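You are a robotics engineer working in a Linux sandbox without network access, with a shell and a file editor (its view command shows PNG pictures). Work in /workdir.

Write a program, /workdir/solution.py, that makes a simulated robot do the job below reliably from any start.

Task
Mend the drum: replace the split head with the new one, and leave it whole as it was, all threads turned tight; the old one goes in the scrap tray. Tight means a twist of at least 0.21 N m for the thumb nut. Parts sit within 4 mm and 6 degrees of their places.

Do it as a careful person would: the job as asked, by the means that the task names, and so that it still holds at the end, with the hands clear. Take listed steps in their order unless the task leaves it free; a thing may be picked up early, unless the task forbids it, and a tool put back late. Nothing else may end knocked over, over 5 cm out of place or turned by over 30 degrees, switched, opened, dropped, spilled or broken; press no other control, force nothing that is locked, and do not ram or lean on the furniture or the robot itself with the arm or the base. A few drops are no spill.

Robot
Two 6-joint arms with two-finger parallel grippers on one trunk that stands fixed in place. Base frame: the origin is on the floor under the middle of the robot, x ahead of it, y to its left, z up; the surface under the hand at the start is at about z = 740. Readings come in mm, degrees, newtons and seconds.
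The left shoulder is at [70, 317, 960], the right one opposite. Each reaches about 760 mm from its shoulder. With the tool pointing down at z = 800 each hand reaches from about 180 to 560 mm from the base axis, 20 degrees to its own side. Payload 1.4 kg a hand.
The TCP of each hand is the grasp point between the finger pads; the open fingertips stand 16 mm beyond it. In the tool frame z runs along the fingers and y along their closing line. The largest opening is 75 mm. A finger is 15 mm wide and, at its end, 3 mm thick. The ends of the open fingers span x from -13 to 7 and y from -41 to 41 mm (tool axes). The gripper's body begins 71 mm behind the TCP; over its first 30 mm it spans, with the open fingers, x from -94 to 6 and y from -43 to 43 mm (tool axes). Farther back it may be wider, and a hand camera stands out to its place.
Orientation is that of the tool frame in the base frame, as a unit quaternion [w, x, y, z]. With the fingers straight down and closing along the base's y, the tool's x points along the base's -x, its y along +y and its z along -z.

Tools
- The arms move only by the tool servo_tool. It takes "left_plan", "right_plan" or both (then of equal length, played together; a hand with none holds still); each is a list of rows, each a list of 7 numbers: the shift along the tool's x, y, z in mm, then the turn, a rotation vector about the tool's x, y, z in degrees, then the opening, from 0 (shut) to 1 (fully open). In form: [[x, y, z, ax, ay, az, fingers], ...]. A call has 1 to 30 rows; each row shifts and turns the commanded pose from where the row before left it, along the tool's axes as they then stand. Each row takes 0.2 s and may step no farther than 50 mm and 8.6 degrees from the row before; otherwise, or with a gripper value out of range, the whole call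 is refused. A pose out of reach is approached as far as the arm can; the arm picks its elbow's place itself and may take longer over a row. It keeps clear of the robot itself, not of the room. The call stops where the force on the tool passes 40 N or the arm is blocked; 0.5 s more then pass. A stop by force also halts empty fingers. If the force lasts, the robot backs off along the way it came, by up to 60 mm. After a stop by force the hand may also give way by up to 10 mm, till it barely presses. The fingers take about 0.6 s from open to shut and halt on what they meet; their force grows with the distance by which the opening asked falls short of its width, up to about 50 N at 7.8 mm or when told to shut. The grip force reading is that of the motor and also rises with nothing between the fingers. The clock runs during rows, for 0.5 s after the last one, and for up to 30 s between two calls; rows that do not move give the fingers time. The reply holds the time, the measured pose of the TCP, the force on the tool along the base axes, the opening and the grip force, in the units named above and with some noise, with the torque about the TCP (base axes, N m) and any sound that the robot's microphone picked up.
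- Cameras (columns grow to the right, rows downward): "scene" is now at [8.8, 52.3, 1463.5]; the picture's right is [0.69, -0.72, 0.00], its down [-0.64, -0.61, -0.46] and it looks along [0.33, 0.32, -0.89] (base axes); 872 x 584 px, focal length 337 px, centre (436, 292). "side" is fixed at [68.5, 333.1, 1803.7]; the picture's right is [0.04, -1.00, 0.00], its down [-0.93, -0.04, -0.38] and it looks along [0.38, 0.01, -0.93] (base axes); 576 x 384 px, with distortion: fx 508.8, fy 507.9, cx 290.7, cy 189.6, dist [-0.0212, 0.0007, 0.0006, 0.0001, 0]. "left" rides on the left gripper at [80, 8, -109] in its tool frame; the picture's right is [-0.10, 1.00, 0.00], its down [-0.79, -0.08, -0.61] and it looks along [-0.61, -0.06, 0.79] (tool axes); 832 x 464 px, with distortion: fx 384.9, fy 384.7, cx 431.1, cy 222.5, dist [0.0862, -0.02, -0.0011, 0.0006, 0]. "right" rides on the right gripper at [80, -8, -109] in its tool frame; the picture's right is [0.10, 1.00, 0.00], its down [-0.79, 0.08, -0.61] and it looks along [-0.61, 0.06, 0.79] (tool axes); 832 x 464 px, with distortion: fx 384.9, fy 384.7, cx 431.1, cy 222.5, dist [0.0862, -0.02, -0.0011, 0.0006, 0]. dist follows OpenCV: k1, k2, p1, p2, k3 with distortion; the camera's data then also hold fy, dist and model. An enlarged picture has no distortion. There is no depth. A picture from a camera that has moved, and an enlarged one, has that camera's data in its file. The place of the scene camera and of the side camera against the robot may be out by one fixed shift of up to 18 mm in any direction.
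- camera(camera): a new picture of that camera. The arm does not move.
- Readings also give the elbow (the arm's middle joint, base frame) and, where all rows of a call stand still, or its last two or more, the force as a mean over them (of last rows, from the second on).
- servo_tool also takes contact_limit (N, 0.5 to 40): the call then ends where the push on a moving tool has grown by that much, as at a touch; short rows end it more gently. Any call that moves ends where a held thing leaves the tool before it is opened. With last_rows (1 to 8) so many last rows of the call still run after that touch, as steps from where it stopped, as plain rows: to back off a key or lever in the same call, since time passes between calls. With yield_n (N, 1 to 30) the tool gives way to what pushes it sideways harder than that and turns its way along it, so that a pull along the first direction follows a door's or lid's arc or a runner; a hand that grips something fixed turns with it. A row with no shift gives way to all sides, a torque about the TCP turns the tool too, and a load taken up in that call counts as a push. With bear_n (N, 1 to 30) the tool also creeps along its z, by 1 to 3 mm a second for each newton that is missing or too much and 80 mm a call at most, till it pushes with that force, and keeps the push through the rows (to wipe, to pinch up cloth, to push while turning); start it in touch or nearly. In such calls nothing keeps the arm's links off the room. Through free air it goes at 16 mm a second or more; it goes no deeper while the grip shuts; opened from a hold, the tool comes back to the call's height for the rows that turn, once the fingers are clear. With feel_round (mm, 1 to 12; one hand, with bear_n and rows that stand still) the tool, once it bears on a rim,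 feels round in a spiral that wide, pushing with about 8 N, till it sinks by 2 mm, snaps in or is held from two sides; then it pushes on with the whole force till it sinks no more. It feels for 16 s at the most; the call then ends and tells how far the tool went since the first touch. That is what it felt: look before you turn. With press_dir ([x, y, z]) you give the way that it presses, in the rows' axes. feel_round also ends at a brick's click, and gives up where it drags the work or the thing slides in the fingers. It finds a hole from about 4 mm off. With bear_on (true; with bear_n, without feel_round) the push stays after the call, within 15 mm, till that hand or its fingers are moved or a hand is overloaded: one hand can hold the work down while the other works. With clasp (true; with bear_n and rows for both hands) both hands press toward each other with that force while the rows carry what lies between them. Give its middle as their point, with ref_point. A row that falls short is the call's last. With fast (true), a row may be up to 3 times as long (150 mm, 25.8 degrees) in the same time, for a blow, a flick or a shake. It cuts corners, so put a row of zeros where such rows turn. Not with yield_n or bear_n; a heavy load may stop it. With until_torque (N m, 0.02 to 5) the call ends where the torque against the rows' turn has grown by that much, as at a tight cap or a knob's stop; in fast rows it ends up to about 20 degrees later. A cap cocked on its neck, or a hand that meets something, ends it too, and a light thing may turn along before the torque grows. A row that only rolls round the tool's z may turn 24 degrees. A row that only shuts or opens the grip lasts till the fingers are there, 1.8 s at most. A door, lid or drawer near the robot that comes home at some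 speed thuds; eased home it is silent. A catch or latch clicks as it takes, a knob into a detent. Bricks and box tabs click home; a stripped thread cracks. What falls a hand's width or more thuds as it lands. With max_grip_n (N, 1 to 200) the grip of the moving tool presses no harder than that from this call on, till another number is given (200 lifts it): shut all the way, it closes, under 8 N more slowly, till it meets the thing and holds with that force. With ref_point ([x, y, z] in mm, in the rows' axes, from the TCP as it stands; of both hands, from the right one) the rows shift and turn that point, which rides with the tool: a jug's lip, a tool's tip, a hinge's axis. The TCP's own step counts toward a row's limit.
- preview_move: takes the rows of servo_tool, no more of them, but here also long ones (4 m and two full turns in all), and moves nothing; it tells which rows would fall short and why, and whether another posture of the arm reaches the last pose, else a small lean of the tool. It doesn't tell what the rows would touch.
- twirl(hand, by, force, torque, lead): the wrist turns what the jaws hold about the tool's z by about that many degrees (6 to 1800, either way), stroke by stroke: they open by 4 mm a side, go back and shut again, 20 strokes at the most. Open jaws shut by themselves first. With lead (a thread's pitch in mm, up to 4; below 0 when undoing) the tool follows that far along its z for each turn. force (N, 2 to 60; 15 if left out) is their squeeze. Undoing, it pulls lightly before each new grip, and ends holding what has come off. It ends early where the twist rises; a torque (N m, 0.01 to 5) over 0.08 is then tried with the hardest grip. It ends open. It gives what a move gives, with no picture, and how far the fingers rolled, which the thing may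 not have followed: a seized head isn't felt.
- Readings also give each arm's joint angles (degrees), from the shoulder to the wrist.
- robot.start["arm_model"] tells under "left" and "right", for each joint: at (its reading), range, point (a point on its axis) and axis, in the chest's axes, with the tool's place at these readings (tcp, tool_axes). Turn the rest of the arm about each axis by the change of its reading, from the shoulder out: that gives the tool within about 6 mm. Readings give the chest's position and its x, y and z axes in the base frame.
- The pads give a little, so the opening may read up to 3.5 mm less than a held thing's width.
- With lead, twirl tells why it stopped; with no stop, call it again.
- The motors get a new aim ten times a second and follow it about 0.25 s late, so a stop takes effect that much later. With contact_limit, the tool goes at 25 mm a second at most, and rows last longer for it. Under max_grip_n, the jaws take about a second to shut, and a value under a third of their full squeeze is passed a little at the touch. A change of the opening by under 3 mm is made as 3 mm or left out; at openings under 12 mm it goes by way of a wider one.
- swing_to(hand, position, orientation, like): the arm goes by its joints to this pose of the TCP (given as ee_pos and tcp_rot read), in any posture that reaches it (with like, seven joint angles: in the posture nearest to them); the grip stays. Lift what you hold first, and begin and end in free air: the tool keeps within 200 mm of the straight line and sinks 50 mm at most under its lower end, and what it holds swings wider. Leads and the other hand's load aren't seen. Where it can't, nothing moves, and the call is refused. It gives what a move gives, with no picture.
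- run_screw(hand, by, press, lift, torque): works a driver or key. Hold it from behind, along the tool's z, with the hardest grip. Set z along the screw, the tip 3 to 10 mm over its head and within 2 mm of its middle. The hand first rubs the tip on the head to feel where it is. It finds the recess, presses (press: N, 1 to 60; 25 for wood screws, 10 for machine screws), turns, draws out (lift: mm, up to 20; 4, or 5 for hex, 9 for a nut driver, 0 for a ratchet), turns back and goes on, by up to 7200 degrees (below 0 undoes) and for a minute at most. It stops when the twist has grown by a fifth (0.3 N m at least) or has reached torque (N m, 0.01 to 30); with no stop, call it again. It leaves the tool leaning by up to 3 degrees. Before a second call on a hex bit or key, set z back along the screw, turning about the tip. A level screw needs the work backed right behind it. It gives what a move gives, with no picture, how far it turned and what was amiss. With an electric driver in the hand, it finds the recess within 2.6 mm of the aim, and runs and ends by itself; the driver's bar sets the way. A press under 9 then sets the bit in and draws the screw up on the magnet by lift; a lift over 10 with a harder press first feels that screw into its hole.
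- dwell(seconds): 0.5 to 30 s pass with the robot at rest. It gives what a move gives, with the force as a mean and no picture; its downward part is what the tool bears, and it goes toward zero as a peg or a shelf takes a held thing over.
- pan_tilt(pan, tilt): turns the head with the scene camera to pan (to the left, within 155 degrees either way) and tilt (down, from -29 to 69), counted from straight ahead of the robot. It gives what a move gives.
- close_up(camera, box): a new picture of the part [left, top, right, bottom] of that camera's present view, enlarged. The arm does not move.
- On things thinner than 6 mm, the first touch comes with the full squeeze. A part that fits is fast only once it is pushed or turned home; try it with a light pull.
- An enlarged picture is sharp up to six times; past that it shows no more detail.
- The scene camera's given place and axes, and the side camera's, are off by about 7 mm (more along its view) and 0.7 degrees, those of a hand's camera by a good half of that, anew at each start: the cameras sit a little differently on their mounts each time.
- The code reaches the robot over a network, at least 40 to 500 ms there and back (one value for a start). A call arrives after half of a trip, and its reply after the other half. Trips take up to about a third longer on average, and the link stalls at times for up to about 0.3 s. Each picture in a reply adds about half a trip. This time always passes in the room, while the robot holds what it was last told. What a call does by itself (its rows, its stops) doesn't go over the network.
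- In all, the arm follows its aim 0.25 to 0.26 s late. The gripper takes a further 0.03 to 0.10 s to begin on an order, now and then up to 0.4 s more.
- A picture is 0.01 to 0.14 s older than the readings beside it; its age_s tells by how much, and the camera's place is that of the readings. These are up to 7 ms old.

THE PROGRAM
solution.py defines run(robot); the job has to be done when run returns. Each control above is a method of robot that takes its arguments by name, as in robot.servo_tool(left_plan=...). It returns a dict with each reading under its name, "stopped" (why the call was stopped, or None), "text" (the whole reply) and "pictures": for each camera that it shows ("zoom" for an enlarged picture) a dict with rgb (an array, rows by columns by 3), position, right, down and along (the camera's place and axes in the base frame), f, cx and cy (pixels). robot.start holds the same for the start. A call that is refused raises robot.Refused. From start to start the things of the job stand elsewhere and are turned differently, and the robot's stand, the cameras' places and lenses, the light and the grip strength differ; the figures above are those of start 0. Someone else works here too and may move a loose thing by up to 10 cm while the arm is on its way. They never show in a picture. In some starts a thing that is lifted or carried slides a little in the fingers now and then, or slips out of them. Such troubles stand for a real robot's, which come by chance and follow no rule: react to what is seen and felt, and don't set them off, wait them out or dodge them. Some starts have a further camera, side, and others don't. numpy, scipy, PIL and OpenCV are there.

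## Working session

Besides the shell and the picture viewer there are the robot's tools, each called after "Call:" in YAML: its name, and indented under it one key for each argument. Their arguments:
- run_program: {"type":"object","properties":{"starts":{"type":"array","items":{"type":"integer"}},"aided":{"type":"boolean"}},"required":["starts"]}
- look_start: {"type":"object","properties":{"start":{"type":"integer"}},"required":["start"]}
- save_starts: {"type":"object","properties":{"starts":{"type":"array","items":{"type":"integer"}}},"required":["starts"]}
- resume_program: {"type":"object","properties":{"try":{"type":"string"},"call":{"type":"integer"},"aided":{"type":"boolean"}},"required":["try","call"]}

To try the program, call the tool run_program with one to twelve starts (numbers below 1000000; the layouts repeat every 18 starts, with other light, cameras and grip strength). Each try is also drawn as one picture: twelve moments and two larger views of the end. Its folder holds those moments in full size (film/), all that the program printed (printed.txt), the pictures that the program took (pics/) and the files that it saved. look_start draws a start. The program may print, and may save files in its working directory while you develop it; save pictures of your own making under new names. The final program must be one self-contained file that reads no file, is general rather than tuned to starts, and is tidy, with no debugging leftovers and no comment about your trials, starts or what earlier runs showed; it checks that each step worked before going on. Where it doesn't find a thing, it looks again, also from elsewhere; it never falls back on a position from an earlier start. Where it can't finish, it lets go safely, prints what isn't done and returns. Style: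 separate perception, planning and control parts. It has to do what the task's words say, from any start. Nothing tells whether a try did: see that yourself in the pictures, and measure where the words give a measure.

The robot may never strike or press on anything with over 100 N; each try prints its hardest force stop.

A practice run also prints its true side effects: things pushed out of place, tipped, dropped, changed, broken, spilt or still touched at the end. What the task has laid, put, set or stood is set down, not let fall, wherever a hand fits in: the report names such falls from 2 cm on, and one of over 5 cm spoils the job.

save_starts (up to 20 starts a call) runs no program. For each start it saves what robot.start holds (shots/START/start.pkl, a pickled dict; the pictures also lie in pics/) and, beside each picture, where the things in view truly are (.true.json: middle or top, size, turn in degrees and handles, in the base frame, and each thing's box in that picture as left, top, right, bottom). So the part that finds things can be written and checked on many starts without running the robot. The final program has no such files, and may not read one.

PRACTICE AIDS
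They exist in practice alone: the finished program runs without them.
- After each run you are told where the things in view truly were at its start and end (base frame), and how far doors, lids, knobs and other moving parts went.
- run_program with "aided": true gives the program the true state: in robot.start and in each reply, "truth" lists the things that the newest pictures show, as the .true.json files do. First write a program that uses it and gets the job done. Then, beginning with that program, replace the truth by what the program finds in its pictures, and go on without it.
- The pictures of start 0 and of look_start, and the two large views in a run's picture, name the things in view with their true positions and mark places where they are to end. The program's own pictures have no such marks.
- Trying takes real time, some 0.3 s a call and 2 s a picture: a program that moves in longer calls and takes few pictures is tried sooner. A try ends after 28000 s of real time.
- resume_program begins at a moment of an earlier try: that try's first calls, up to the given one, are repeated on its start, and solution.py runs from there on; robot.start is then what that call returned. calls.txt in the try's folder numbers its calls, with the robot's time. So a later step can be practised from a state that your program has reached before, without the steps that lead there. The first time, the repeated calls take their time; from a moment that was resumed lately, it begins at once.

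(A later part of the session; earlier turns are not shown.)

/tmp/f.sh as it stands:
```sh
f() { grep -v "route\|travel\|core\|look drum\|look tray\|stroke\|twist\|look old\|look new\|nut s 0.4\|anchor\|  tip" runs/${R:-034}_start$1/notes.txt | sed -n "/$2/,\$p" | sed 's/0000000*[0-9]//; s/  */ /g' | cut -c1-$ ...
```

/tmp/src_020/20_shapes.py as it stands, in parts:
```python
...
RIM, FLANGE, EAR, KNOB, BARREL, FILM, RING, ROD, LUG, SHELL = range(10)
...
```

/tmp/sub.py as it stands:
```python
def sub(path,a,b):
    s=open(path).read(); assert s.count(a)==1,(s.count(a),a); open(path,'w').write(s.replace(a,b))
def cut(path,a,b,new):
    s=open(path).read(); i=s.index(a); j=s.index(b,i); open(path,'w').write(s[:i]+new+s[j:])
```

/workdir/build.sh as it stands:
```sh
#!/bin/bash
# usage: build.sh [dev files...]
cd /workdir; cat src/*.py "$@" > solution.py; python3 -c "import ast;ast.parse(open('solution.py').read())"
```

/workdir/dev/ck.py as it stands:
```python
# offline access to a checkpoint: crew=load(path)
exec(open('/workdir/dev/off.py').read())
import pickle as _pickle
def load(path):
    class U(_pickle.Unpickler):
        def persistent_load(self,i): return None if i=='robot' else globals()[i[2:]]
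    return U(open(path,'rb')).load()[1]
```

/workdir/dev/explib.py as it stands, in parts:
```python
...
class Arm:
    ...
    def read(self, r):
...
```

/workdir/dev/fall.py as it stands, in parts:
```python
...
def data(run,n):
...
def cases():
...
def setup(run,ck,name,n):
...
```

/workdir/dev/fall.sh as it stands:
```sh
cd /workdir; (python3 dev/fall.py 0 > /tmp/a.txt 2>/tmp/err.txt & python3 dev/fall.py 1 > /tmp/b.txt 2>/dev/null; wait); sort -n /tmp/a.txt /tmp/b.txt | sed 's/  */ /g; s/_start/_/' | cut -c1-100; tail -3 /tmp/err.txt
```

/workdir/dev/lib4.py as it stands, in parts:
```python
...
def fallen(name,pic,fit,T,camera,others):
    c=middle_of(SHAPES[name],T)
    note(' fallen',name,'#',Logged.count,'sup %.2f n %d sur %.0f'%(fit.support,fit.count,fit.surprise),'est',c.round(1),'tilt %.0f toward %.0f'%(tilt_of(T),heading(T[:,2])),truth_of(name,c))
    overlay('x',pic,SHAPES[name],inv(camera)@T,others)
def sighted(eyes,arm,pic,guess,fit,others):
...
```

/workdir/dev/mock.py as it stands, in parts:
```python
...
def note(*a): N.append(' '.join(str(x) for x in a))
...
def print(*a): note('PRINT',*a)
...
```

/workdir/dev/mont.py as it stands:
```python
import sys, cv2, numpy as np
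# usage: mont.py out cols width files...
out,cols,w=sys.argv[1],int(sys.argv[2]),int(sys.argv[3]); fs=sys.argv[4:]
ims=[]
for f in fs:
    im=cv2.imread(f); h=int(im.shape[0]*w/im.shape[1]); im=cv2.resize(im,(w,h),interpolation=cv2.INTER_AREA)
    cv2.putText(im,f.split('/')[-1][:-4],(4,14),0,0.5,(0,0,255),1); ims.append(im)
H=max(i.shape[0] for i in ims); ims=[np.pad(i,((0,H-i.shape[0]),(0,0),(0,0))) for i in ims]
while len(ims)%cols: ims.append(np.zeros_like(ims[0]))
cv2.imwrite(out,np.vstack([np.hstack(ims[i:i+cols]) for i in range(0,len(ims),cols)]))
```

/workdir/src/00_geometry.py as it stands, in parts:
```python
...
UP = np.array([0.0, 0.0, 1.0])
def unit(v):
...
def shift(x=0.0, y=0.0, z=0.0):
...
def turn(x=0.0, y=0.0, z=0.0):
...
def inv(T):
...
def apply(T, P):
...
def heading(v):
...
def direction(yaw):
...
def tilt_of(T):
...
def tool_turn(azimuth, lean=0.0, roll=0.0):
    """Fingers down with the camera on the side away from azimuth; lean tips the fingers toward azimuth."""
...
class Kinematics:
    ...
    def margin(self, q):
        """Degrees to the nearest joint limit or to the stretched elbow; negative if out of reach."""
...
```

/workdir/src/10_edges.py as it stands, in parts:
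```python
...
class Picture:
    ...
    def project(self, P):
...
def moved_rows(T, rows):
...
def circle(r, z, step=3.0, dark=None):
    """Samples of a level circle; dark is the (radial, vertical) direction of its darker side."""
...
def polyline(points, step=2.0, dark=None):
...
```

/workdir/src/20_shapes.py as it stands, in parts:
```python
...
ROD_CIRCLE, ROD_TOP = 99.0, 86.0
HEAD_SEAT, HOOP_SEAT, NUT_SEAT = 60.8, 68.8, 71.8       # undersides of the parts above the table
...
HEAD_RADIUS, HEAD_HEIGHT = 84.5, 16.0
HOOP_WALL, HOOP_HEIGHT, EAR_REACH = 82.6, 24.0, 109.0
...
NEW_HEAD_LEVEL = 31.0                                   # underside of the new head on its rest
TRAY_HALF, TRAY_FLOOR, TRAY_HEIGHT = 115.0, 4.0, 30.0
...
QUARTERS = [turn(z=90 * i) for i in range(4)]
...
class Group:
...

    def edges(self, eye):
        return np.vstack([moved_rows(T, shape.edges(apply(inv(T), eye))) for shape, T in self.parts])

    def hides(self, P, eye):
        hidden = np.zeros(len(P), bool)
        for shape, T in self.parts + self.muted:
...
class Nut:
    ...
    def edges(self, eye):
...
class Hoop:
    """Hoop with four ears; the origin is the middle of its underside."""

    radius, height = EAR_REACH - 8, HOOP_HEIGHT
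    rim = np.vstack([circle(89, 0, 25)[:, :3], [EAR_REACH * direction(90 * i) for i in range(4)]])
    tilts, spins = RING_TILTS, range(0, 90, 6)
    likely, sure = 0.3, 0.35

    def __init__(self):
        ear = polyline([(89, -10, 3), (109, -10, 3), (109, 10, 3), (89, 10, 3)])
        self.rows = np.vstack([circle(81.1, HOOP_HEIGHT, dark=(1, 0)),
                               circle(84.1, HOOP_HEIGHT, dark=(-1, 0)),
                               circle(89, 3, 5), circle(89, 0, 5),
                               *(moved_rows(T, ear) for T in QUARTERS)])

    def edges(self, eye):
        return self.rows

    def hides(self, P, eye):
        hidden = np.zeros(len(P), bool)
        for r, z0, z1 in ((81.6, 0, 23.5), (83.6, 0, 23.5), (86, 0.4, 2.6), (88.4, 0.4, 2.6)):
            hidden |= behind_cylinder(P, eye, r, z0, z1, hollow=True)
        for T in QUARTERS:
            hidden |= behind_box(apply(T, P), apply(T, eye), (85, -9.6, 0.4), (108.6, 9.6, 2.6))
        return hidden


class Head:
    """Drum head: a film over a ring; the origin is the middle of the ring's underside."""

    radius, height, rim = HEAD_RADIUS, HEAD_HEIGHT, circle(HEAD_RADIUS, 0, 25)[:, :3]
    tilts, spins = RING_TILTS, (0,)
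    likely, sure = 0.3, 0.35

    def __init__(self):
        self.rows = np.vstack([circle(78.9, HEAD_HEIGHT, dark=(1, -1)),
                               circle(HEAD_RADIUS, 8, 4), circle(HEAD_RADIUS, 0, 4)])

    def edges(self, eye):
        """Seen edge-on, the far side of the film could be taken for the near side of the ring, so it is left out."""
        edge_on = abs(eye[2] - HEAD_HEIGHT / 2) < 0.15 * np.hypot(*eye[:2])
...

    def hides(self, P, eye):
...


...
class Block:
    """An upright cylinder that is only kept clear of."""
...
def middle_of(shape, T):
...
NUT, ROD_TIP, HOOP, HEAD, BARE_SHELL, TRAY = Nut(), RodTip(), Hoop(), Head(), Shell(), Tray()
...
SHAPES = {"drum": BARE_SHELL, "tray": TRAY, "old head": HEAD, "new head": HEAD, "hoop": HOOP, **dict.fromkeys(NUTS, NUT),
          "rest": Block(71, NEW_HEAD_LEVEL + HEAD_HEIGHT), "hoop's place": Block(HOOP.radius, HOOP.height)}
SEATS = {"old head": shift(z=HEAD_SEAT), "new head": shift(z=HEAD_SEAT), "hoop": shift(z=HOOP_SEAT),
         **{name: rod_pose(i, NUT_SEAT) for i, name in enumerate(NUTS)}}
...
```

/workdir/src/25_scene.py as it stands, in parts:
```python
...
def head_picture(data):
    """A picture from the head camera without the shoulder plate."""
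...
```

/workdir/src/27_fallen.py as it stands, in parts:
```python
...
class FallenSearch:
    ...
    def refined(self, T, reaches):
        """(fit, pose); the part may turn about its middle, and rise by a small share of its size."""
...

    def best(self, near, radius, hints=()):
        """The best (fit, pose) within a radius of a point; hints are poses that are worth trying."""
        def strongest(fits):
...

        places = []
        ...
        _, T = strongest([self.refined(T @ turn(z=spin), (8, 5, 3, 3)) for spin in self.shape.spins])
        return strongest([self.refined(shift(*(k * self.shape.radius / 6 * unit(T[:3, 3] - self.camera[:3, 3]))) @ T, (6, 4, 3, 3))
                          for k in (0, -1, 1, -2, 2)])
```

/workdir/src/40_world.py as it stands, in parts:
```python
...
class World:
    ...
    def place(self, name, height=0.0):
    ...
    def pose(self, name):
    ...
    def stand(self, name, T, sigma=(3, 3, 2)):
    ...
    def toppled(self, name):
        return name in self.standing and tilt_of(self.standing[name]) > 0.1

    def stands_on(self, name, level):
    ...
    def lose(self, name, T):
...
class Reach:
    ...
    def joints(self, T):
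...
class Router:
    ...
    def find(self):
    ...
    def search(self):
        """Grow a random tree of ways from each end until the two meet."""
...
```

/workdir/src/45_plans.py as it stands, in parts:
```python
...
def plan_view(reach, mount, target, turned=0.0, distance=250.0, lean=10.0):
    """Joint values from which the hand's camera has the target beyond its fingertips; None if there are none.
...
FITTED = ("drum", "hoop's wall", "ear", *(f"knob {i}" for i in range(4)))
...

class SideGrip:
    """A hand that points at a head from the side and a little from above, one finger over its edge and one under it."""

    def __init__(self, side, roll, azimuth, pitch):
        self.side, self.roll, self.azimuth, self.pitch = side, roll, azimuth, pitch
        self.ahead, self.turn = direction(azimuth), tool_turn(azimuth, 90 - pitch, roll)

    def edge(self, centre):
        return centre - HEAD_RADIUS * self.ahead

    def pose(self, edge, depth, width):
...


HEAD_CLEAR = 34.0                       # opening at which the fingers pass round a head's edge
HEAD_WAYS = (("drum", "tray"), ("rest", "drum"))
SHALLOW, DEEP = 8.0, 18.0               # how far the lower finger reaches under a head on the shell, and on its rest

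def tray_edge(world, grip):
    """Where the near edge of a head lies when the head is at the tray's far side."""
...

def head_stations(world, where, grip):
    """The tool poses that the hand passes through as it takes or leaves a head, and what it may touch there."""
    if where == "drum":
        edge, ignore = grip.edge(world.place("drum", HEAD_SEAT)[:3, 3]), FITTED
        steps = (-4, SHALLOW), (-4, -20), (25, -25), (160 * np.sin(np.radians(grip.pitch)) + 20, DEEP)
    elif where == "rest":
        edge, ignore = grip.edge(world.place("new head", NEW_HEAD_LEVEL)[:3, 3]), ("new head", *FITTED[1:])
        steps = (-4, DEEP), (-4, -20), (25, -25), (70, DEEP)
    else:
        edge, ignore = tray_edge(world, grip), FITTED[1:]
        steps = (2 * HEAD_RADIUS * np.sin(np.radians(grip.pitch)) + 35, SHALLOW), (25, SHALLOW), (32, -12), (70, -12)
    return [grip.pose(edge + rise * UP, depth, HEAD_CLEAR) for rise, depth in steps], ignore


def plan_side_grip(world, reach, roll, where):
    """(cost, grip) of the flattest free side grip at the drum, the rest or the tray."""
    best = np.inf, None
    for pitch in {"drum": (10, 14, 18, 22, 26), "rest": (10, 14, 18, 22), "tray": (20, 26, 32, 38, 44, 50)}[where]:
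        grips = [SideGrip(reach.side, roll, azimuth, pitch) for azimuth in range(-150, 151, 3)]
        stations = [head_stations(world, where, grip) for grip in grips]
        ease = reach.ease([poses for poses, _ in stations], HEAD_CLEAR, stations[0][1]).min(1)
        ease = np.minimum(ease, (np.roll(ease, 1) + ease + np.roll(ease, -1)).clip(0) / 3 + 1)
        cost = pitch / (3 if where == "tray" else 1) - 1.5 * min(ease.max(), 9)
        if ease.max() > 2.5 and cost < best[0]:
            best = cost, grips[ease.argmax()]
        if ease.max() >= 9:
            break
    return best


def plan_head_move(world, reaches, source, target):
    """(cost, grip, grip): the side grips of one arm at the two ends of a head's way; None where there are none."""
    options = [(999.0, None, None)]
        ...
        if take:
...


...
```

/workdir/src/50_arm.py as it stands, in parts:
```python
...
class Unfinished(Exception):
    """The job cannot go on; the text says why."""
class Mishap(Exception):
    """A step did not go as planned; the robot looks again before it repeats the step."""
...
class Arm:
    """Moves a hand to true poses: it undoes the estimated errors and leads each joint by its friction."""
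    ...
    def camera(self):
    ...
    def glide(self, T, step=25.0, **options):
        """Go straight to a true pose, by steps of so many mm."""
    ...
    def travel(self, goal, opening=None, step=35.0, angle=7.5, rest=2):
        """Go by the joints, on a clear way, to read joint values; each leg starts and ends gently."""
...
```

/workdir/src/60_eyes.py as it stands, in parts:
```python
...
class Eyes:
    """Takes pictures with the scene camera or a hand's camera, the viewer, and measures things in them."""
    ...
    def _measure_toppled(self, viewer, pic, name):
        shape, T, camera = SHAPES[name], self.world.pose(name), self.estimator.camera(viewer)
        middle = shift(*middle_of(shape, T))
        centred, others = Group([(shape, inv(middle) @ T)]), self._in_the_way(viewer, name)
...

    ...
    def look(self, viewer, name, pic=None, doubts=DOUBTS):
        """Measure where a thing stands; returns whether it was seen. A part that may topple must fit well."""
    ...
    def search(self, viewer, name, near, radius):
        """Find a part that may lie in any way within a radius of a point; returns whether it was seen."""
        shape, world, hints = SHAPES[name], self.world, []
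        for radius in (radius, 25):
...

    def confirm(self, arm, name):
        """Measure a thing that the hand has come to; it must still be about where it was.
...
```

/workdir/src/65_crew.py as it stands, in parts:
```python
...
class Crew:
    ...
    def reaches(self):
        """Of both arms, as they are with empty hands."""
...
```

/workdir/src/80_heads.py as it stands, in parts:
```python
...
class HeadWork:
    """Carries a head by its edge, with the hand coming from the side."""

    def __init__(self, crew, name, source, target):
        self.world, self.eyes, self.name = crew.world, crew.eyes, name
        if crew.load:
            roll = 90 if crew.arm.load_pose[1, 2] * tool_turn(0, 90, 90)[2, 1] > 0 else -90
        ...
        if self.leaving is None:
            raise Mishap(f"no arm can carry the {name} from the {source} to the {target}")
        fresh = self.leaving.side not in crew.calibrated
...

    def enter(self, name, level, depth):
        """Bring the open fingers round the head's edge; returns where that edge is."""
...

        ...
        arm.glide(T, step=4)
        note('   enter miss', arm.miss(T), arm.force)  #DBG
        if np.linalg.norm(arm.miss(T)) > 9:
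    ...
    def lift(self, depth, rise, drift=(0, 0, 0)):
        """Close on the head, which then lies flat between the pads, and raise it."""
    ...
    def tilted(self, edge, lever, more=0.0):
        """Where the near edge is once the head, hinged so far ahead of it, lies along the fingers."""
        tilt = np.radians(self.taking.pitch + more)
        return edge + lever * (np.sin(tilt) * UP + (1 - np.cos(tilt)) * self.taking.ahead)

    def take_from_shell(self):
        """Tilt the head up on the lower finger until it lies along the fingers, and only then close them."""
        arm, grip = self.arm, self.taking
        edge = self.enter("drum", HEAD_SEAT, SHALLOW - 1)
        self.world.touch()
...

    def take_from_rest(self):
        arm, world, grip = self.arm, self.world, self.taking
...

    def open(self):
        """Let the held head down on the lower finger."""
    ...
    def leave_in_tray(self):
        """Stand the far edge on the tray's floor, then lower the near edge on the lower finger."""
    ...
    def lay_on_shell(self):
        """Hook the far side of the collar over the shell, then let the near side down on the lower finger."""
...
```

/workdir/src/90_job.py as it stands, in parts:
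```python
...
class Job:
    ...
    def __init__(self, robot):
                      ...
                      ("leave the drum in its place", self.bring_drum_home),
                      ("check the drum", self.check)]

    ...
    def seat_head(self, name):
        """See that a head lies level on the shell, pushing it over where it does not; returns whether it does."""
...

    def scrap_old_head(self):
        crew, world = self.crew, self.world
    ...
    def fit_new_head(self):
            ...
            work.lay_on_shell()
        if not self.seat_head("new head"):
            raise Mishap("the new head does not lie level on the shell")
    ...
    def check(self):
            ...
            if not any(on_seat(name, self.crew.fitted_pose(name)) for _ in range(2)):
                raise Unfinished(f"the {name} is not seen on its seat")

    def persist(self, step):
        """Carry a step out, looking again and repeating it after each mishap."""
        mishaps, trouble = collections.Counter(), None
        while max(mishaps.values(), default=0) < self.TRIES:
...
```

```bash
cd /workdir && python3 - <<'E'
exec(open('/tmp/sub.py').read())
cut('src/20_shapes.py','''    def __init__(self):
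        ear = polyline''','''    def edges(self, eye):
        return self.rows

    def hides(self, P, eye):
        hidden = np.zeros''','''    EAR = [(89, -10, 3), (109, -10, 3), (109, 10, 3), (89, 10, 3)]

    def __init__(self):
        self.rows = np.vstack([circle(81.1, HOOP_HEIGHT, dark=(1, 0)), circle(84.1, HOOP_HEIGHT, dark=(-1, 0)),
                               circle(89, 3, 5), circle(89, 0, 5), *(moved_rows(T, polyline(self.EAR)) for T in QUARTERS)])

''')
sub('src/20_shapes.py','''    likely, sure = 0.3, 0.35

    EAR''','''    likely, sure = 0.3, 0.35
    EAR''')
sub('src/20_shapes.py','''class Head:
''','''class FallenHoop(Hoop):
    """The hoop as it looks when it lies in any way; the top of its wall, dark otherwise, may then shine."""

    def __init__(self):
        ear = np.vstack([polyline(self.EAR, 1.5), moved_rows(shift(ROD_CIRCLE), circle(4.5, 3, 1.5))])
        self.rows = np.vstack([circle(81.1, HOOP_HEIGHT, 4), circle(81.1, 0, 4), circle(84.1, HOOP_HEIGHT, 5),
                               circle(89, 3, 5), circle(89, 0, 5), *(moved_rows(T, ear) for T in QUARTERS)])


class Head:
''')
sub('src/20_shapes.py','''SEATS = {''','''FALLEN = {**SHAPES, "hoop": FallenHoop()}
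SEATS = {''')
sub('src/60_eyes.py','''        shape, T, camera = SHAPES[name], self.world.pose(name), self.estimator.camera(viewer)
''','''        shape, T, camera = FALLEN[name], self.world.pose(name), self.estimator.camera(viewer)
''')
sub('src/60_eyes.py','''        shape, world, hints = SHAPES[name], self.world, []''','''        shape, world, hints = FALLEN[name], self.world, []''')
E
sed -i "s/overlay('x',pic,SHAPES\[name\]/overlay('x',pic,FALLEN[name]/" dev/lib4.py; bash dev/fall.sh | awk '{$2="";$3=""; print}'
```

```text
0   hoop ok sup 0.66 n 607 err [ 3 -1 1] tilt 0/0 8s
1   hoop ok sup 0.72 n 470 err [0 0 0] tilt 12/12 12s
2   hoop ok sup 0.72 n 478 err [1 1 0] tilt 3/3 13s
3   hoop ok sup 0.68 n 486 err [-1 1 1] tilt 3/3 12s
4   hoop ok sup 0.61 n 497 err [0 0 0] tilt 0/0 13s
5   hoop ok sup 0.70 n 481 err [-1 -1 0] tilt 4/4 13s
6   hoop ok sup 0.72 n 497 err [-1 1 1] tilt 0/0 13s
7   hoop ok sup 0.70 n 489 err [2 0 0] tilt 0/0 12s
8   hoop ok sup 0.70 n 444 err [-3 -1 0] tilt 7/7 12s
9   hoop ok sup 0.68 n 521 err [0 1 1] tilt 0/0 13s
10   hoop ok sup 0.69 n 491 err [1 0 1] tilt 2/2 12s
11   hoop ok sup 0.63 n 469 err [-1 -2 -1] tilt 39/39 13s
12   hoop ok sup 0.61 n 516 err [-1 1 0] tilt 31/31 11s
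13   hoop NO sup 0.26 n 184 err [-93 -47 -21] tilt 20/31 11s ***
14   hoop ok sup 0.65 n 506 err [-1 0 0] tilt 4/4 13s
15   hoop ok sup 0.66 n 468 err [ 0 -1 0] tilt 2/3 12s
16   new ok sup 0.48 n 317 err [0 0 0] tilt 17/17 7s
17   hoop ok sup 0.70 n 485 err [-2 1 1] tilt 0/0 12s
18   hoop ok sup 0.69 n 501 err [-1 1 0] tilt 4/4 13s
19   new ok sup 0.65 n 335 err [-2 -1 4] tilt 0/0 6s
20   hoop ok sup 0.63 n 655 err [-2 0 0] tilt 34/34 14s
21   hoop ok sup 0.50 n 640 err [1 0 0] tilt 34/34 12s
22   hoop ok sup 0.72 n 521 err [0 0 0] tilt 3/3 12s
23   hoop ok sup 0.68 n 507 err [-1 -1 0] tilt 4/3 12s
24   hoop ok sup 0.60 n 536 err [-1 1 0] tilt 4/3 12s
25   hoop ok sup 0.72 n 487 err [-1 1 1] tilt 3/3 12s
26   hoop ok sup 0.76 n 600 err [-1 1 0] tilt 36/36 13s
27   hoop ok sup 0.65 n 483 err [1 0 0] tilt 3/3 12s
28   hoop ok sup 0.48 n 639 err [ 2 2 -11] tilt 25/22 13s ***
29   new ok sup 0.49 n 319 err [ 3 0 -1] tilt 17/17 6s
30   hoop ok sup 0.51 n 435 err [-3 -6 5] tilt 13/3 12s ***
31   hoop ok sup 0.66 n 742 err [ 1 0 -1] tilt 32/32 13s
32   hoop ok sup 0.71 n 500 err [-1 0 1] tilt 0/0 12s
33   hoop ok sup 0.62 n 454 err [-2 1 -1] tilt 35/35 13s
34   new ok sup 0.60 n 321 err [1 0 2] tilt 18/17 6s
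35   hoop ok sup 0.68 n 519 err [1 1 0] tilt 3/3 12s
36   hoop ok sup 0.69 n 483 err [1 3 1] tilt 0/0 12s
37   new ok sup 0.59 n 331 err [-1 0 2] tilt 0/0 6s
38   hoop ok sup 0.56 n 608 err [0 0 1] tilt 0/0 8s
39   hoop ok sup 0.70 n 525 err [0 2 1] tilt 0/0 12s
40   hoop ok sup 0.67 n 537 err [0 2 1] tilt 4/3 12s
41   new ok sup 0.61 n 353 err [-6 1 5] tilt 17/17 5s ***
```

```bash
cd /workdir && python3 - <<'E'
exec(open('/tmp/sub.py').read())
s=open('src/27_fallen.py').read()
i=s.index('        return strongest([self.refined(shift(*(k * self.shape.radius')
s=s[:i]+'''        for _ in range(2):
            fit, T = strongest([self.refined(start, (6, 4, 3, 3)) for start in self.lookalikes(T)])
        return fit, T
'''
open('src/27_fallen.py','w').write(s)
sub('src/27_fallen.py','''    def best(self, near''','''    def lookalikes(self, T):
        """Poses that look much like a given one: nearer, farther or a little tilted."""
        middle = shift(*middle_of(self.shape, T))
        step = self.shape.radius / 6 * unit(middle[:3, 3] - self.camera[:3, 3])
        return ([shift(*(k * step)) @ T for k in (0, -1, 1, -2, 2)]
                + [middle @ turn(*(9 * direction(way))) @ inv(middle) @ T for way in range(0, 360, 60)])

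    def best(self, near''')
E
bash dev/fall.sh | awk '{$2="";$3=""; print}' | grep '\*\*\|^28\|^30\|^41'
```

```text
13   hoop NO sup 0.29 n 167 err [-91 -47 -25] tilt 23/31 11s ***
28   hoop ok sup 0.53 n 534 err [ 6 3 -19] tilt 19/22 13s ***
30   hoop ok sup 0.50 n 458 err [-6 -6 9] tilt 13/3 12s ***
41   new ok sup 0.61 n 354 err [-6 1 5] tilt 17/17 6s ***
```

```bash
cd /workdir && . /tmp/f.sh; export R=036; for s in 133 134 139 141 142 143; do echo == $s; f $s "CHECKPOINT 4" 400 140 | grep "HEAD\|DROP\|fallen\|MISHAP" | uniq | head -5; done; ls runs/036_start133/film | tail -2; python3 dev/mont.py view/a.png 3 520 /tmp/fall_16.jpg /tmp/fall_19.jpg /tmp/fall_29.jpg /tmp/fall_34.jpg /tmp/fall_37.jpg /tmp/fall_41.jpg
```

```text
== 133
HEAD rest left -90 -36 10 -66 14 t 1064.3
DROP new head [-1.99 5.22 10.45]
MISHAP # 604 check_load < lift < take_from_rest < fit_new_head | dropped on purpose
 fallen new head # 627 sup 0.48 n 317 sur 0 est [801.2 77.3 772.2] tilt 17 toward -50 true [796, 78, 773] -96 17
 fallen new head # 628 sup 0.42 n 317 sur 0 est [800.8 77.3 772.6] tilt 17 toward -50 true [796, 78, 773] -96 17
== 134
HEAD rest left -90 -33 22 -69 14 t 1055.5
DROP new head [-9.36 7.31 -0.79]
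MISHAP # 587 check_load < lift < take_from_rest < fit_new_head | dropped on purpose
 fallen new head # 609 sup 0.64 n 335 sur 5 est [660.3 89.8 782.7] tilt 0 toward -35 true [665, 87, 779] -155 0
 fallen new head # 610 sup 0.54 n 333 sur 0 est [662.9 90.5 779.8] tilt 0 toward 20 true [665, 87, 779] -155 0
== 139
HEAD rest left -90 -39 10 -66 14 t 1094.3
DROP new head [ 3.76 -1.77 -1.24]
MISHAP # 607 check_load < lift < take_from_rest < fit_new_head | dropped on purpose
 fallen new head # 629 sup 0.48 n 320 sur 1 est [755.9 152.2 782.1] tilt 15 toward -48 true [768, 155, 772] -141 17
 fallen new head # 630 sup 0.45 n 320 sur 1 est [754.4 151.9 783.5] tilt 15 toward -47 true [768, 155, 772] -141 17
== 141
HEAD rest left -90 -30 22 -72 14 t 1196.5
DROP new head [ -2.81 -10.78 -1.8 ]
MISHAP # 658 check_load < lift < take_from_rest < fit_new_head | dropped on purpose
 fallen new head # 680 sup 0.60 n 323 sur 0 est [672.2 45.2 775.2] tilt 18 toward -82 true [684, 44, 773] -148 17
 fallen new head # 681 sup 0.52 n 324 sur 0 est [674. 45.4 773.4] tilt 17 toward -82 true [684, 44, 773] -148 17
== 142
HEAD rest left -90 -51 10 -69 14 t 991.8
DROP new head [-1.1 9.97 -7.41]
MISHAP # 602 check_load < lift < take_from_rest < fit_new_head | dropped on purpose
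 fallen new head # 624 sup 0.58 n 331 sur 0 est [706.9 157.4 779.6] tilt 0 toward 50 true [709, 159, 779] -159 0
 fallen new head # 625 sup 0.52 n 331 sur 1 est [707.3 157.5 779.3] tilt 0 toward 51 true [709, 159, 779] -159 0
== 143
HEAD rest left -90 -66 10 -102 10 t 1014.6
DROP new head [-8.05 -5.08 8.58]
MISHAP # 582 check_load < lift < take_from_rest < fit_new_head | dropped on purpose
 fallen new head # 604 sup 0.61 n 353 sur 1 est [656.9 -2.9 778.1] tilt 17 toward -120 true [671, -4, 773] -105 17
 fallen new head # 605 sup 0.55 n 353 sur 1 est [657.3 -2.8 777.9] tilt 17 toward -119 true [671, -4, 773] -105 17
10_990s.png
11_1139s.png
```

View /workdir/view/a.png

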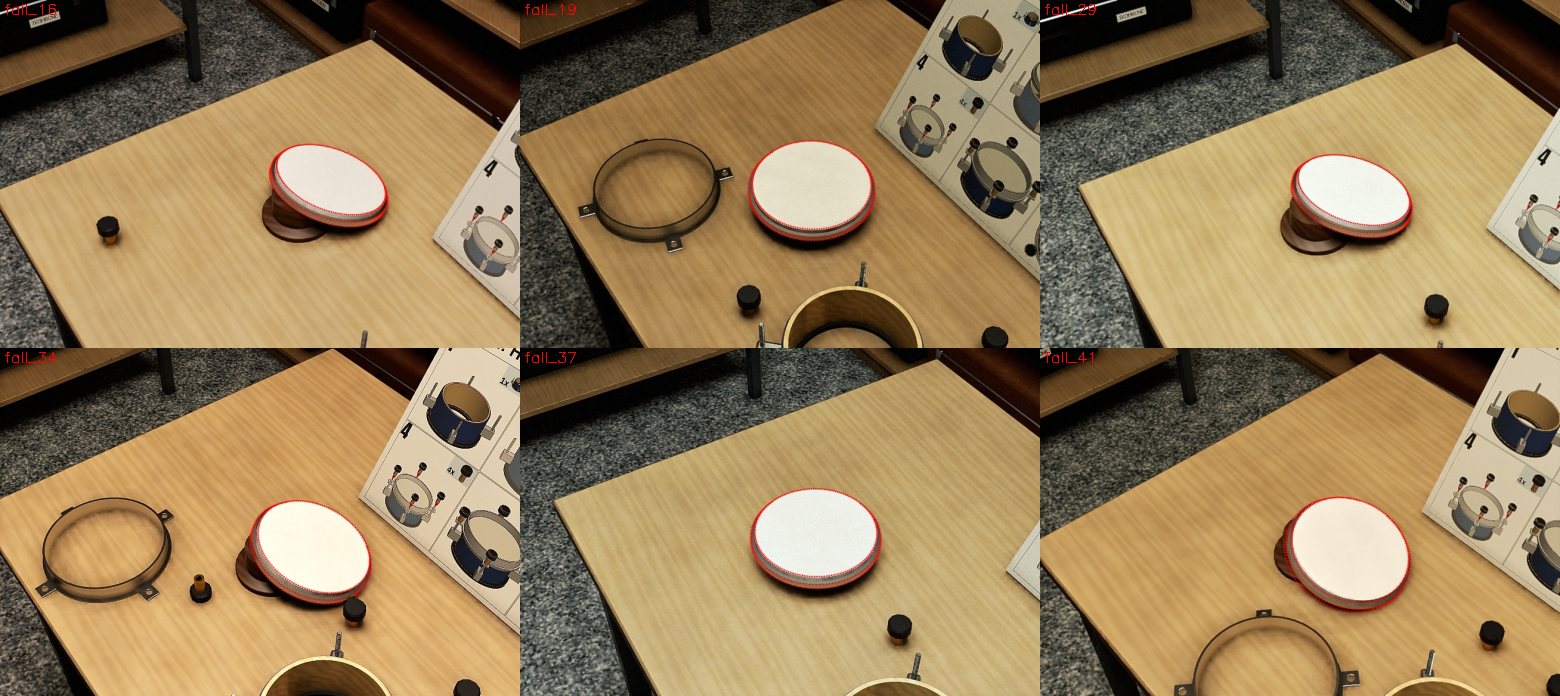

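```bash
cd /workdir && cat > /tmp/t2.py <<'E'
exec(open('/workdir/dev/fall.py').read().split("if __name__")[0])
run='/workdir/runs/036_start139'
crew,W,pic,off=setup(run,'4','new head',629)
pic=head_picture(data(run,630)); crew.scene.given=pic.pose
T=inv(W.estimator.camera(crew.scene))@W.place('rest')
img=np.ascontiguousarray(pic.rgb[...,::-1]).copy(); img=cv2.convertScaleAbs(img,alpha=1.6)
for r,z in ((50,0),(50,6),(35,6),(35,45)):
    for p in pic.project(apply(T,circle(r,z,6)[:,:3])): cv2.circle(img,tuple(np.rint(p*16).astype(int)),14,(0,255,0),-1,cv2.LINE_AA,4)
cv2.imwrite('/workdir/view/a.png',img)
E
python3 /tmp/t2.py
```

```text
(no output)
```

View /workdir/view/a.png

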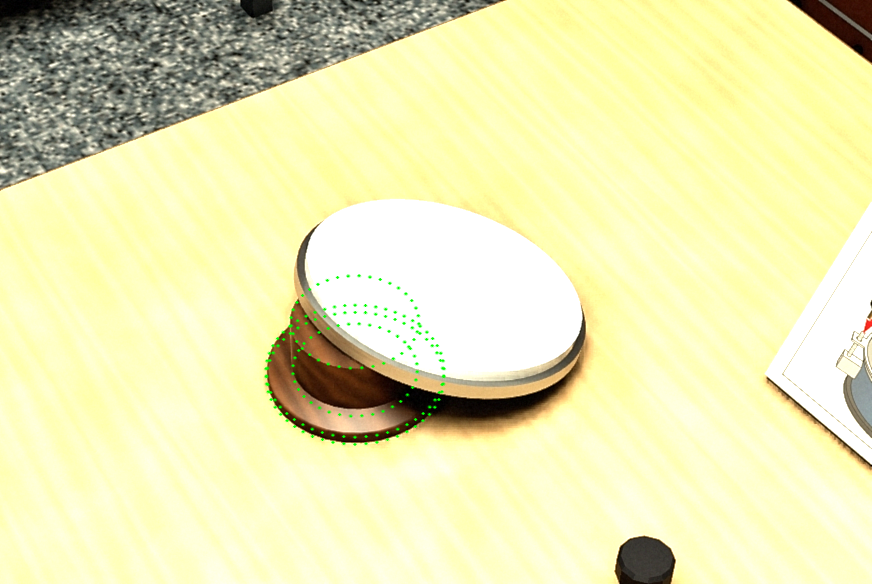

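```bash
cd /workdir && python3 - <<'E'
exec(open('/tmp/sub.py').read())
sub('src/20_shapes.py','"rest": Block(71, NEW_HEAD_LEVEL + HEAD_HEIGHT)','"rest": Block(38, 45)')
P='src/45_plans.py'
cut(P,'class SideGrip:','    def edge(self, centre)','''class SideGrip:
    """A hand that points at a head from the side and a little from above, one finger over its edge and one under it.
    Its angles count from the head's plane, whose normal is up."""

    def __init__(self, side, roll, azimuth, pitch, up=UP):
        self.side, self.roll, self.azimuth, self.pitch, self.up = side, roll, azimuth, pitch, up
        slope = turn(*(np.degrees(np.arccos(min(up[2], 1))) * direction(heading(up) + 90)))
        self.ahead, self.turn = apply(slope, direction(azimuth)), slope @ tool_turn(azimuth, 90 - pitch, roll)

''')
sub(P,'HEAD_WAYS = (("drum", "tray"), ("rest", "drum"))','HEAD_WAYS = (("drum", "tray"), ("new head", "drum"))')
sub(P,'# how far the lower finger reaches under a head on the shell, and on its rest','# how far the lower finger reaches under a head on the shell, and elsewhere')
cut(P,'def head_stations','def plan_head_move','''def head_stations(world, where, grip):
    """The tool poses that the hand passes through as it takes or leaves a head, and what it may touch there."""
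    if where == "drum":
        edge, ignore = grip.edge(world.place("drum", HEAD_SEAT)[:3, 3]), FITTED
        steps = (-4, SHALLOW), (-4, -20), (25, -25), (160 * np.sin(np.radians(grip.pitch)) + 20, DEEP)
    elif where == "tray":
        edge, ignore = tray_edge(world, grip), FITTED[1:]
        steps = (2 * HEAD_RADIUS * np.sin(np.radians(grip.pitch)) + 35, SHALLOW), (25, SHALLOW), (32, -12), (70, -12)
    else:
        edge, ignore = grip.edge(world.pose(where)[:3, 3]), (where, *FITTED[1:])
        steps = (-4, DEEP), (-4, -20), (25, -25), (70, DEEP)
    return [grip.pose(edge + rise * grip.up, depth, HEAD_CLEAR) for rise, depth in steps], ignore


def plan_side_grip(world, reach, roll, where):
    """(cost, grip) of the flattest free side grip at the drum, at the tray or at a head that lies elsewhere."""
    best, up = (np.inf, None), world.pose(where)[:3, 2]
    pitches = {"drum": (10, 14, 18, 22, 26), "tray": (20, 26, 32, 38, 44, 50)}
    for pitch in pitches.get(where, (2, 6) * world.toppled(where) + (10, 14, 18, 22)):
        grips = [SideGrip(reach.side, roll, azimuth, pitch, up) for azimuth in range(-150, 151, 3)]
        stations = [head_stations(world, where, grip) for grip in grips]
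        ease = reach.ease([poses for poses, _ in stations], HEAD_CLEAR, stations[0][1]).min(1)
        ease = np.minimum(ease, (np.roll(ease, 1) + ease + np.roll(ease, -1)).clip(0) / 3 + 1)
        cost = pitch / (3 if where == "tray" else 1) - 1.5 * min(ease.max(), 9)
        if ease.max() > 2.5 and cost < best[0]:
            best = cost, grips[ease.argmax()]
        if ease.max() >= 9:
            break
    return best


''')
sub('src/40_world.py','return name in self.standing and tilt_of(self.standing[name]) > 0.1','return name in self.standing and bool(tilt_of(self.standing[name]) > 0.1)')
H='src/80_heads.py'
sub(H,'''    def __init__(self, crew, name, source, target):
        self.world, self.eyes, self.name = crew.world, crew.eyes, name
''','''    def __init__(self, crew, name, target):
        self.world, self.eyes, self.name = crew.world, crew.eyes, name
        self.source = source = "drum" if name in self.world.fitted else name
''')
sub(H,'no arm can carry the {name} from the {source} to the {target}','no arm can carry the {name} to the {target}')
cut(H,'    def enter(self, name, level, depth):','        note(\'   enter miss\'','''    def enter(self, depth):
        """Bring the open fingers round the head's edge; returns where that edge is."""
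        arm, grip = self.arm, self.taking

        def edge(rise=0.0):
            return grip.edge(self.world.pose(self.name)[:3, 3]) + rise * grip.up
        arm.travel(arm.joints(grip.pose(edge(25), -25, HEAD_CLEAR)), HEAD_CLEAR)
        self.eyes.confirm(arm, self.source)
        arm.glide(grip.pose(edge(-4), -20, HEAD_CLEAR), step=6, free=True)
        self.eyes.look(arm, self.source, doubts=Eyes.DOUBTS[:2])
        T = grip.pose(edge(-4), depth, HEAD_CLEAR)
        arm.glide(T, step=4)
''')
sub(H,'(np.sin(tilt) * UP + ','(np.sin(tilt) * self.taking.up + ')
sub(H,'self.enter("drum", HEAD_SEAT, SHALLOW - 1)','self.enter(SHALLOW - 1)')
cut(H,'    def take_from_rest(self):','    def open(self)','''    def take_up(self):
        """Likewise for a head whose edge stands free: on its rest, or where it has fallen askew."""
        arm, world, grip = self.arm, self.world, self.taking
        q = plan_view(arm.reach, arm.mount, middle_of(HEAD, world.pose(self.name)), 0, 280, 40)
        if q is not None:
            arm.travel(q, Arm.FULL_WIDTH)
            self.eyes.confirm(arm, self.name)
        edge = self.enter(DEEP)
        if "rest" not in world.standing and self.name == "new head":
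            world.stand("rest", world.place(self.name))
        arm.glide(grip.pose(self.tilted(edge, 125), DEEP, HEAD_HEIGHT), step=4)
        self.lift(DEEP, 45)

    def take(self):
        if self.source == "drum":
            self.take_from_shell()
        elif not self.arm.load:
            self.take_up()

''')
J='src/90_job.py'
cut(J,'    def scrap_old_head(self):','        if not self.seat_head("new head")','''    def out_of_grasp(self, name, target):
        """Whether a head lies where no hand gets round its edge."""
        return name in self.world.standing and plan_head_move(self.world, self.crew.reaches, name, target)[2] is None

    def scrap_old_head(self):
        """Should the split head fall out of grasp, the drum is mended all the same, and the last check tells of it."""
        crew, world, name = self.crew, self.world, "old head"
        if world.stands_on(name, TRAY_FLOOR) or self.out_of_grasp(name, "tray"):
            return
        if name in world.fitted:
            self.seat_head(name)
        work = HeadWork(crew, name, "tray")
        work.take()
        work.leave_in_tray()
        if not crew.find(name):
            world.lose(name, world.pose(name))
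            raise Mishap("the split head is not seen in the scrap tray")

    def fit_new_head(self):
        if "new head" not in self.world.fitted:
            work = HeadWork(self.crew, "new head", "drum")
            work.take()
            work.lay_on_shell()
''')
sub(J,'''    def out_of_grasp(self, name, target):
        """Whether a head lies where no hand gets round its edge."""
        return name in self.world.standing and plan_head_move(self.world, self.crew.reaches, name, target)[2] is None

''','')
sub(J,'''        if world.stands_on(name, TRAY_FLOOR) or self.out_of_grasp(name, "tray"):
            return
        if name in world.fitted:
            self.seat_head(name)
''','''        if name in world.fitted:
            self.seat_head(name)
        elif name in world.standing:
            if world.stands_on(name, TRAY_FLOOR) or not plan_head_move(world, crew.reaches, name, "tray")[2]:
                return
''')
sub(J,'''                raise Unfinished(f"the {name} is not seen on its seat")

    def persist''','''                raise Unfinished(f"the {name} is not seen on its seat")
        if not self.world.stands_on("old head", TRAY_FLOOR):
            raise Unfinished("the split head does not lie flat in the scrap tray")

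    def persist''')
sub(J,'"check the drum"','"see that all is in its place"')
E
grep -n '"rest"' src/*.py dev/mock.py; sed -i "s/'take_from_rest'/'take_up'/" dev/*.py
cat > /tmp/t3.py <<'E'
exec(open('/workdir/dev/fall.py').read().split("if __name__")[0])
for k,(run,ck,name,n,true,yaw,tilt) in enumerate(cases()):
    if name!='new head': continue
    crew,W,pic,off=setup(run,ck,name,n)
    def fallen(*a): pass
    def view(viewer,centre=None,radius=0):
        p=head_picture(data(run,n)); crew.scene.given=p.pose; return p
    crew.eyes.view=view
    ok=crew.eyes.search(crew.scene,name,W.place('rest',46)[:3,3],130)
    c,a,b=plan_head_move(W,crew.reaches,name,'drum')
    T=W.pose(name)
    print(run[-3:],ok,'tilt %.0f toward %.0f'%(tilt_of(T),heading(T[:,2])),(T[:2,3]-W.place('rest')[:2,3]),round(c) if c<1e4 else c,a and (a.side,a.roll,a.azimuth,a.pitch))
E
python3 /tmp/t3.py
```

```text
src/20_shapes.py:223:          "rest": Block(38, 45), "hoop's place": Block(HOOP.radius, HOOP.height)}
src/40_world.py:96:        if "rest" in self.standing and flat_distance(point, self.place("rest")[:3, 3]) < 35:
src/80_heads.py:76:        if "rest" not in world.standing and self.name == "new head":
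src/80_heads.py:77:            world.stand("rest", world.place(self.name))
133 True tilt 17 toward -50 [ 40.1 -35.9] -2 ('left', -90, 3, 2)
134 True tilt 0 toward 0 [ 16.9 -14. ] 18 ('left', -90, -36, 22)
139 True tilt 17 toward -42 [ 46.  -37.8] -1 ('left', -90, 3, 2)
141 True tilt 18 toward -81 [ 12.  -51.2] 999 None
142 True tilt 0 toward 0 [-2.3  9.8] -2 ('left', -90, -45, 10)
143 True tilt 17 toward -119 [-20.4 -51.5] -8 ('left', -90, -63, 6)
```

```bash
cd /workdir && cat > /tmp/t4.py <<'E'
exec(open('/workdir/dev/fall.py').read().split("if __name__")[0])
run='/workdir/runs/036_start141'; name='new head'; n=680
crew,W,pic,off=setup(run,'4',name,n)
def fallen(*a): pass
def view(viewer,centre=None,radius=0):
    p=head_picture(data(run,n)); crew.scene.given=p.pose; return p
crew.eyes.view=view
ok=crew.eyes.search(crew.scene,name,W.place('rest',46)[:3,3],130)
print([(k,W.pose(k)[:2,3]) for k in W.standing],W.place('drum')[:2,3])
reach=crew.reaches[0]; up=W.pose(name)[:3,2]
for roll in (-90,90):
  for pitch in (2,10,18,26,34):
    out=[]
    for az in range(-60,31,10):
        g=SideGrip('left',roll,az,pitch,up); poses,ig=head_stations(W,name,g)
        q=reach.joints(np.array(poses)); e=reach.ease(poses,34,ig); k=e.argmin()
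        why='J' if reach.kin.margin(q[k])<e[k]+3 or e[k]<-900 else next((x[:4] for x in ['table',*W.standing,'drum'] if reach.ease(poses,34,(*ig,x))[k]>e[k]+.01),'?')
        out.append('%d:%s%d%+d'%(az,why,k,max(e[k],-99)))
    print(roll,pitch,*out)
E
python3 /tmp/t4.py
```

```text
[('first nut', array([582.2, -16.8])), ('second nut', array([509.7, 112.9])), ('third nut', array([ 329.3, -112.5])), ('fourth nut', array([ 482. , -150.1])), ('hoop', array([658.6, 331.5])), ('old head', array([ 227.5, -284.2])), ('rest', array([660.1,  98.8])), ('new head', array([672. ,  47.6]))] [404.1   5. ]
-90 2 -60:rest0-5 -50:rest0-6 -40:rest0-2 -30:drum1-30 -20:drum1-50 -10:J1-99 0:J1-99 10:J1-99 20:J1-99 30:J1-99
-90 10 -60:rest0-8 -50:rest0-8 -40:rest0-1 -30:drum0-28 -20:drum0-43 -10:drum0-45 0:drum1-52 10:drum0-42 20:drum0-53 30:drum1-59
-90 18 -60:rest0-10 -50:rest0-9 -40:rest0-1 -30:drum0-19 -20:drum0-30 -10:drum0-38 0:drum1-39 10:drum1-34 20:drum0-37 30:J1-99
-90 26 -60:rest0-10 -50:rest0-8 -40:rest0+0 -30:drum0-8 -20:drum0-19 -10:drum0-28 0:drum1-22 10:drum1-22 20:drum0-23 30:J0-99
-90 34 -60:J3-99 -50:rest0-6 -40:rest0+1 -30:drum0+2 -20:?0-15 -10:drum0-13 0:drum1-3 10:drum1-4 20:J0-99 30:J0-99
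90 2 -60:J0-99 -50:J1-99 -40:seco1-5 -30:?0-19 -20:drum1-43 -10:drum0-58 0:drum0-72 10:drum0-83 20:J1-99 30:J0-99
90 10 -60:J0-99 -50:J0-99 -40:rest0-1 -30:drum2-12 -20:drum1-44 -10:drum1-52 0:drum0-54 10:drum1-58 20:drum0-56 30:J0-99
90 18 -60:J0-99 -50:J0-99 -40:rest0-1 -30:drum1-13 -20:drum1-29 -10:drum1-42 0:drum0-43 10:drum0-44 20:drum0-23 30:J0-99
90 26 -60:J0-99 -50:J0-99 -40:rest0+0 -30:drum1-10 -20:drum1-27 -10:drum1-24 0:drum0-29 10:drum0-25 20:J0-99 30:J0-99
90 34 -60:J0-99 -50:J0-99 -40:J1+1 -30:drum0-7 -20:drum0-17 -10:?0-14 0:?0-18 10:firs0-8 20:J0-99 30:J0-99
```

```bash
cd /workdir && python3 - <<'E'
exec(open('/tmp/sub.py').read())
sub('src/45_plans.py','steps = (-4, DEEP), (-4, -20), (25, -25), (70, DEEP)','steps = (-4, DEEP - 6 * world.toppled(where)), (-4, -20), (25, -25), (70, DEEP)')
E
python3 /tmp/t3.py; cat dev/mockall.sh; grep -n "def search\|rest" dev/mock.py | head; timeout 280 python3 dev/mock.py 3 2>&1 | tail -5
```

```text
133 True tilt 17 toward -50 [ 40.1 -35.9] -7 ('left', -90, 0, 2)
134 True tilt 0 toward 0 [ 16.9 -14. ] 18 ('left', -90, -36, 22)
139 True tilt 17 toward -42 [ 46.  -37.8] -6 ('left', -90, 3, 2)
141 True tilt 18 toward -81 [ 12.  -51.2] 21 ('left', -90, -39, 22)
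142 True tilt 0 toward 0 [-2.3  9.8] -2 ('left', -90, -45, 10)
143 True tilt 17 toward -119 [-20.4 -51.5] -11 ('left', -90, -66, 2)
cd /workdir; export OMP_NUM_THREADS=1 OPENBLAS_NUM_THREADS=1; (python3 dev/mock.py 0 2 4 6 8 10 13 15 17 > /tmp/a.txt &  python3 dev/mock.py 1 3 5 7 9 12 14 16 > /tmp/b.txt; wait); cat /tmp/a.txt /tmp/b.txt | cut -c1-1000
3 t 1893 cpu 31 lllrlhlllrrllllllrrlll 
```

```bash
cd /workdir && grep -h "MISHAP" runs/0{1,2,3}[0-9]_start*/notes.txt 2>/dev/null | grep -i "left the\|leaves\|slipp\|between the fingers\|lost" | sed 's/MISHAP # [0-9]* //' | cut -c1-150 | sort | uniq -c | sort -rn | head -20; ls runs | cut -c1-3 | uniq -c | tr '\n' ' '
```

```text
      7 stroke < run_down < fit_nuts | the first nut is not between the fingers
      3 check_load < lift < take_from_shell < scrap_old_head | the old head is not between the fingers
      2 check_load < check_load < lift < take_from_shell < scrap_old_head | the old head is not between the fingers
      2 _send < play < glide < hoist < take < take_hoop < fit_hoop | stopped in row 12 (left hand): the held thing left the tool; the commanded pose is now th
      1 stroke < lift_off < take_off < remove_nuts | the fourth nut is not between the fingers
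      1 stroke < draw_up < tighten < tighten_nuts | the second nut is not between the fingers
      1 check_load < pick_up < fetch < step | the first nut is not between the fingers
      1 check_load < check_load < pick_up < righting < stand < remove_nuts | the second nut is not between the fingers
      1 _send < play < travel < set_down < stand < remove_nuts | stopped in row 10 (left hand): the held thing left the tool; the commanded pose is now the me
      1 _send < play < travel < set_down < remove_hoop | stopped in row 9 (left hand): the held thing left the tool; the commanded pose is now the measured on
      1 _send < play < travel < put_on < fit_hoop | stopped in row 6 (right hand): the held thing left the tool; the commanded pose is now the measured one
      1 _send < play < travel < put_on < fit_hoop | stopped in row 5 (left hand): the held thing left the tool; the commanded pose is now the measured one
      1 _send < play < travel < put_on < fit_hoop | stopped in row 4 (left hand): the held thing left the tool; the commanded pose is now the measured one
      1 _send < play < travel < leave_in_tray < scrap_old_head | stopped in row 20 (right hand): the held thing left the tool; the commanded pose is now the m
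      1 _send < play < stroke < tighten < tighten_nuts | stopped in row 11 (right hand): the held thing left the tool; the commanded pose is now the measured 
      1 _send < play < glide < pick_up < fetch < fit_nuts | stopped in row 7 (left hand): the held thing left the tool; the commanded pose is now the measured
      1 _send < play < glide < hoist < take < take_hoop < fit_hoop | stopped in row 14 (left hand): the held thing left the tool; the commanded pose is now th
      1 _send < play < glide < hoist < take < remove_hoop | stopped in row 17 (left hand): the held thing left the tool; the commanded pose is now the measure
      1 _send < play < glide < hoist < take < remove_hoop | stopped in row 13 (left hand): the held thing left the tool; the commanded pose is now the measure
      1 _send < play < glide < hoist < lift < take_from_shell < scrap_old_head | stopped in row 4 (left hand): the held thing left the tool; the commanded pos
      1 002       1 003       1 004       1 005       1 006       1 007       1 008       1 009       1 010       1 011       4 012      10 013       8 014       3 016       3 017       8 018       3 019       4 020       1 021       1 022      12 023       4 024      12 025       1 026      12 027       1 028       1 029       1 030       1 031       4 032      12 033      12 034      12 035      12 036 
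```

```bash
cd /workdir && bash build.sh dev/lib4.py dev/x_drop.py && python3 dev/lint.py solution.py | head -5
```

```text
undefined []
unused defs ['restore', 'persistent_id', 'reducer_override', 'persistent_load']
unused names ['cols']
unused attrs []
  unused in draw {'n', 's', 'r', 'cols'}
```

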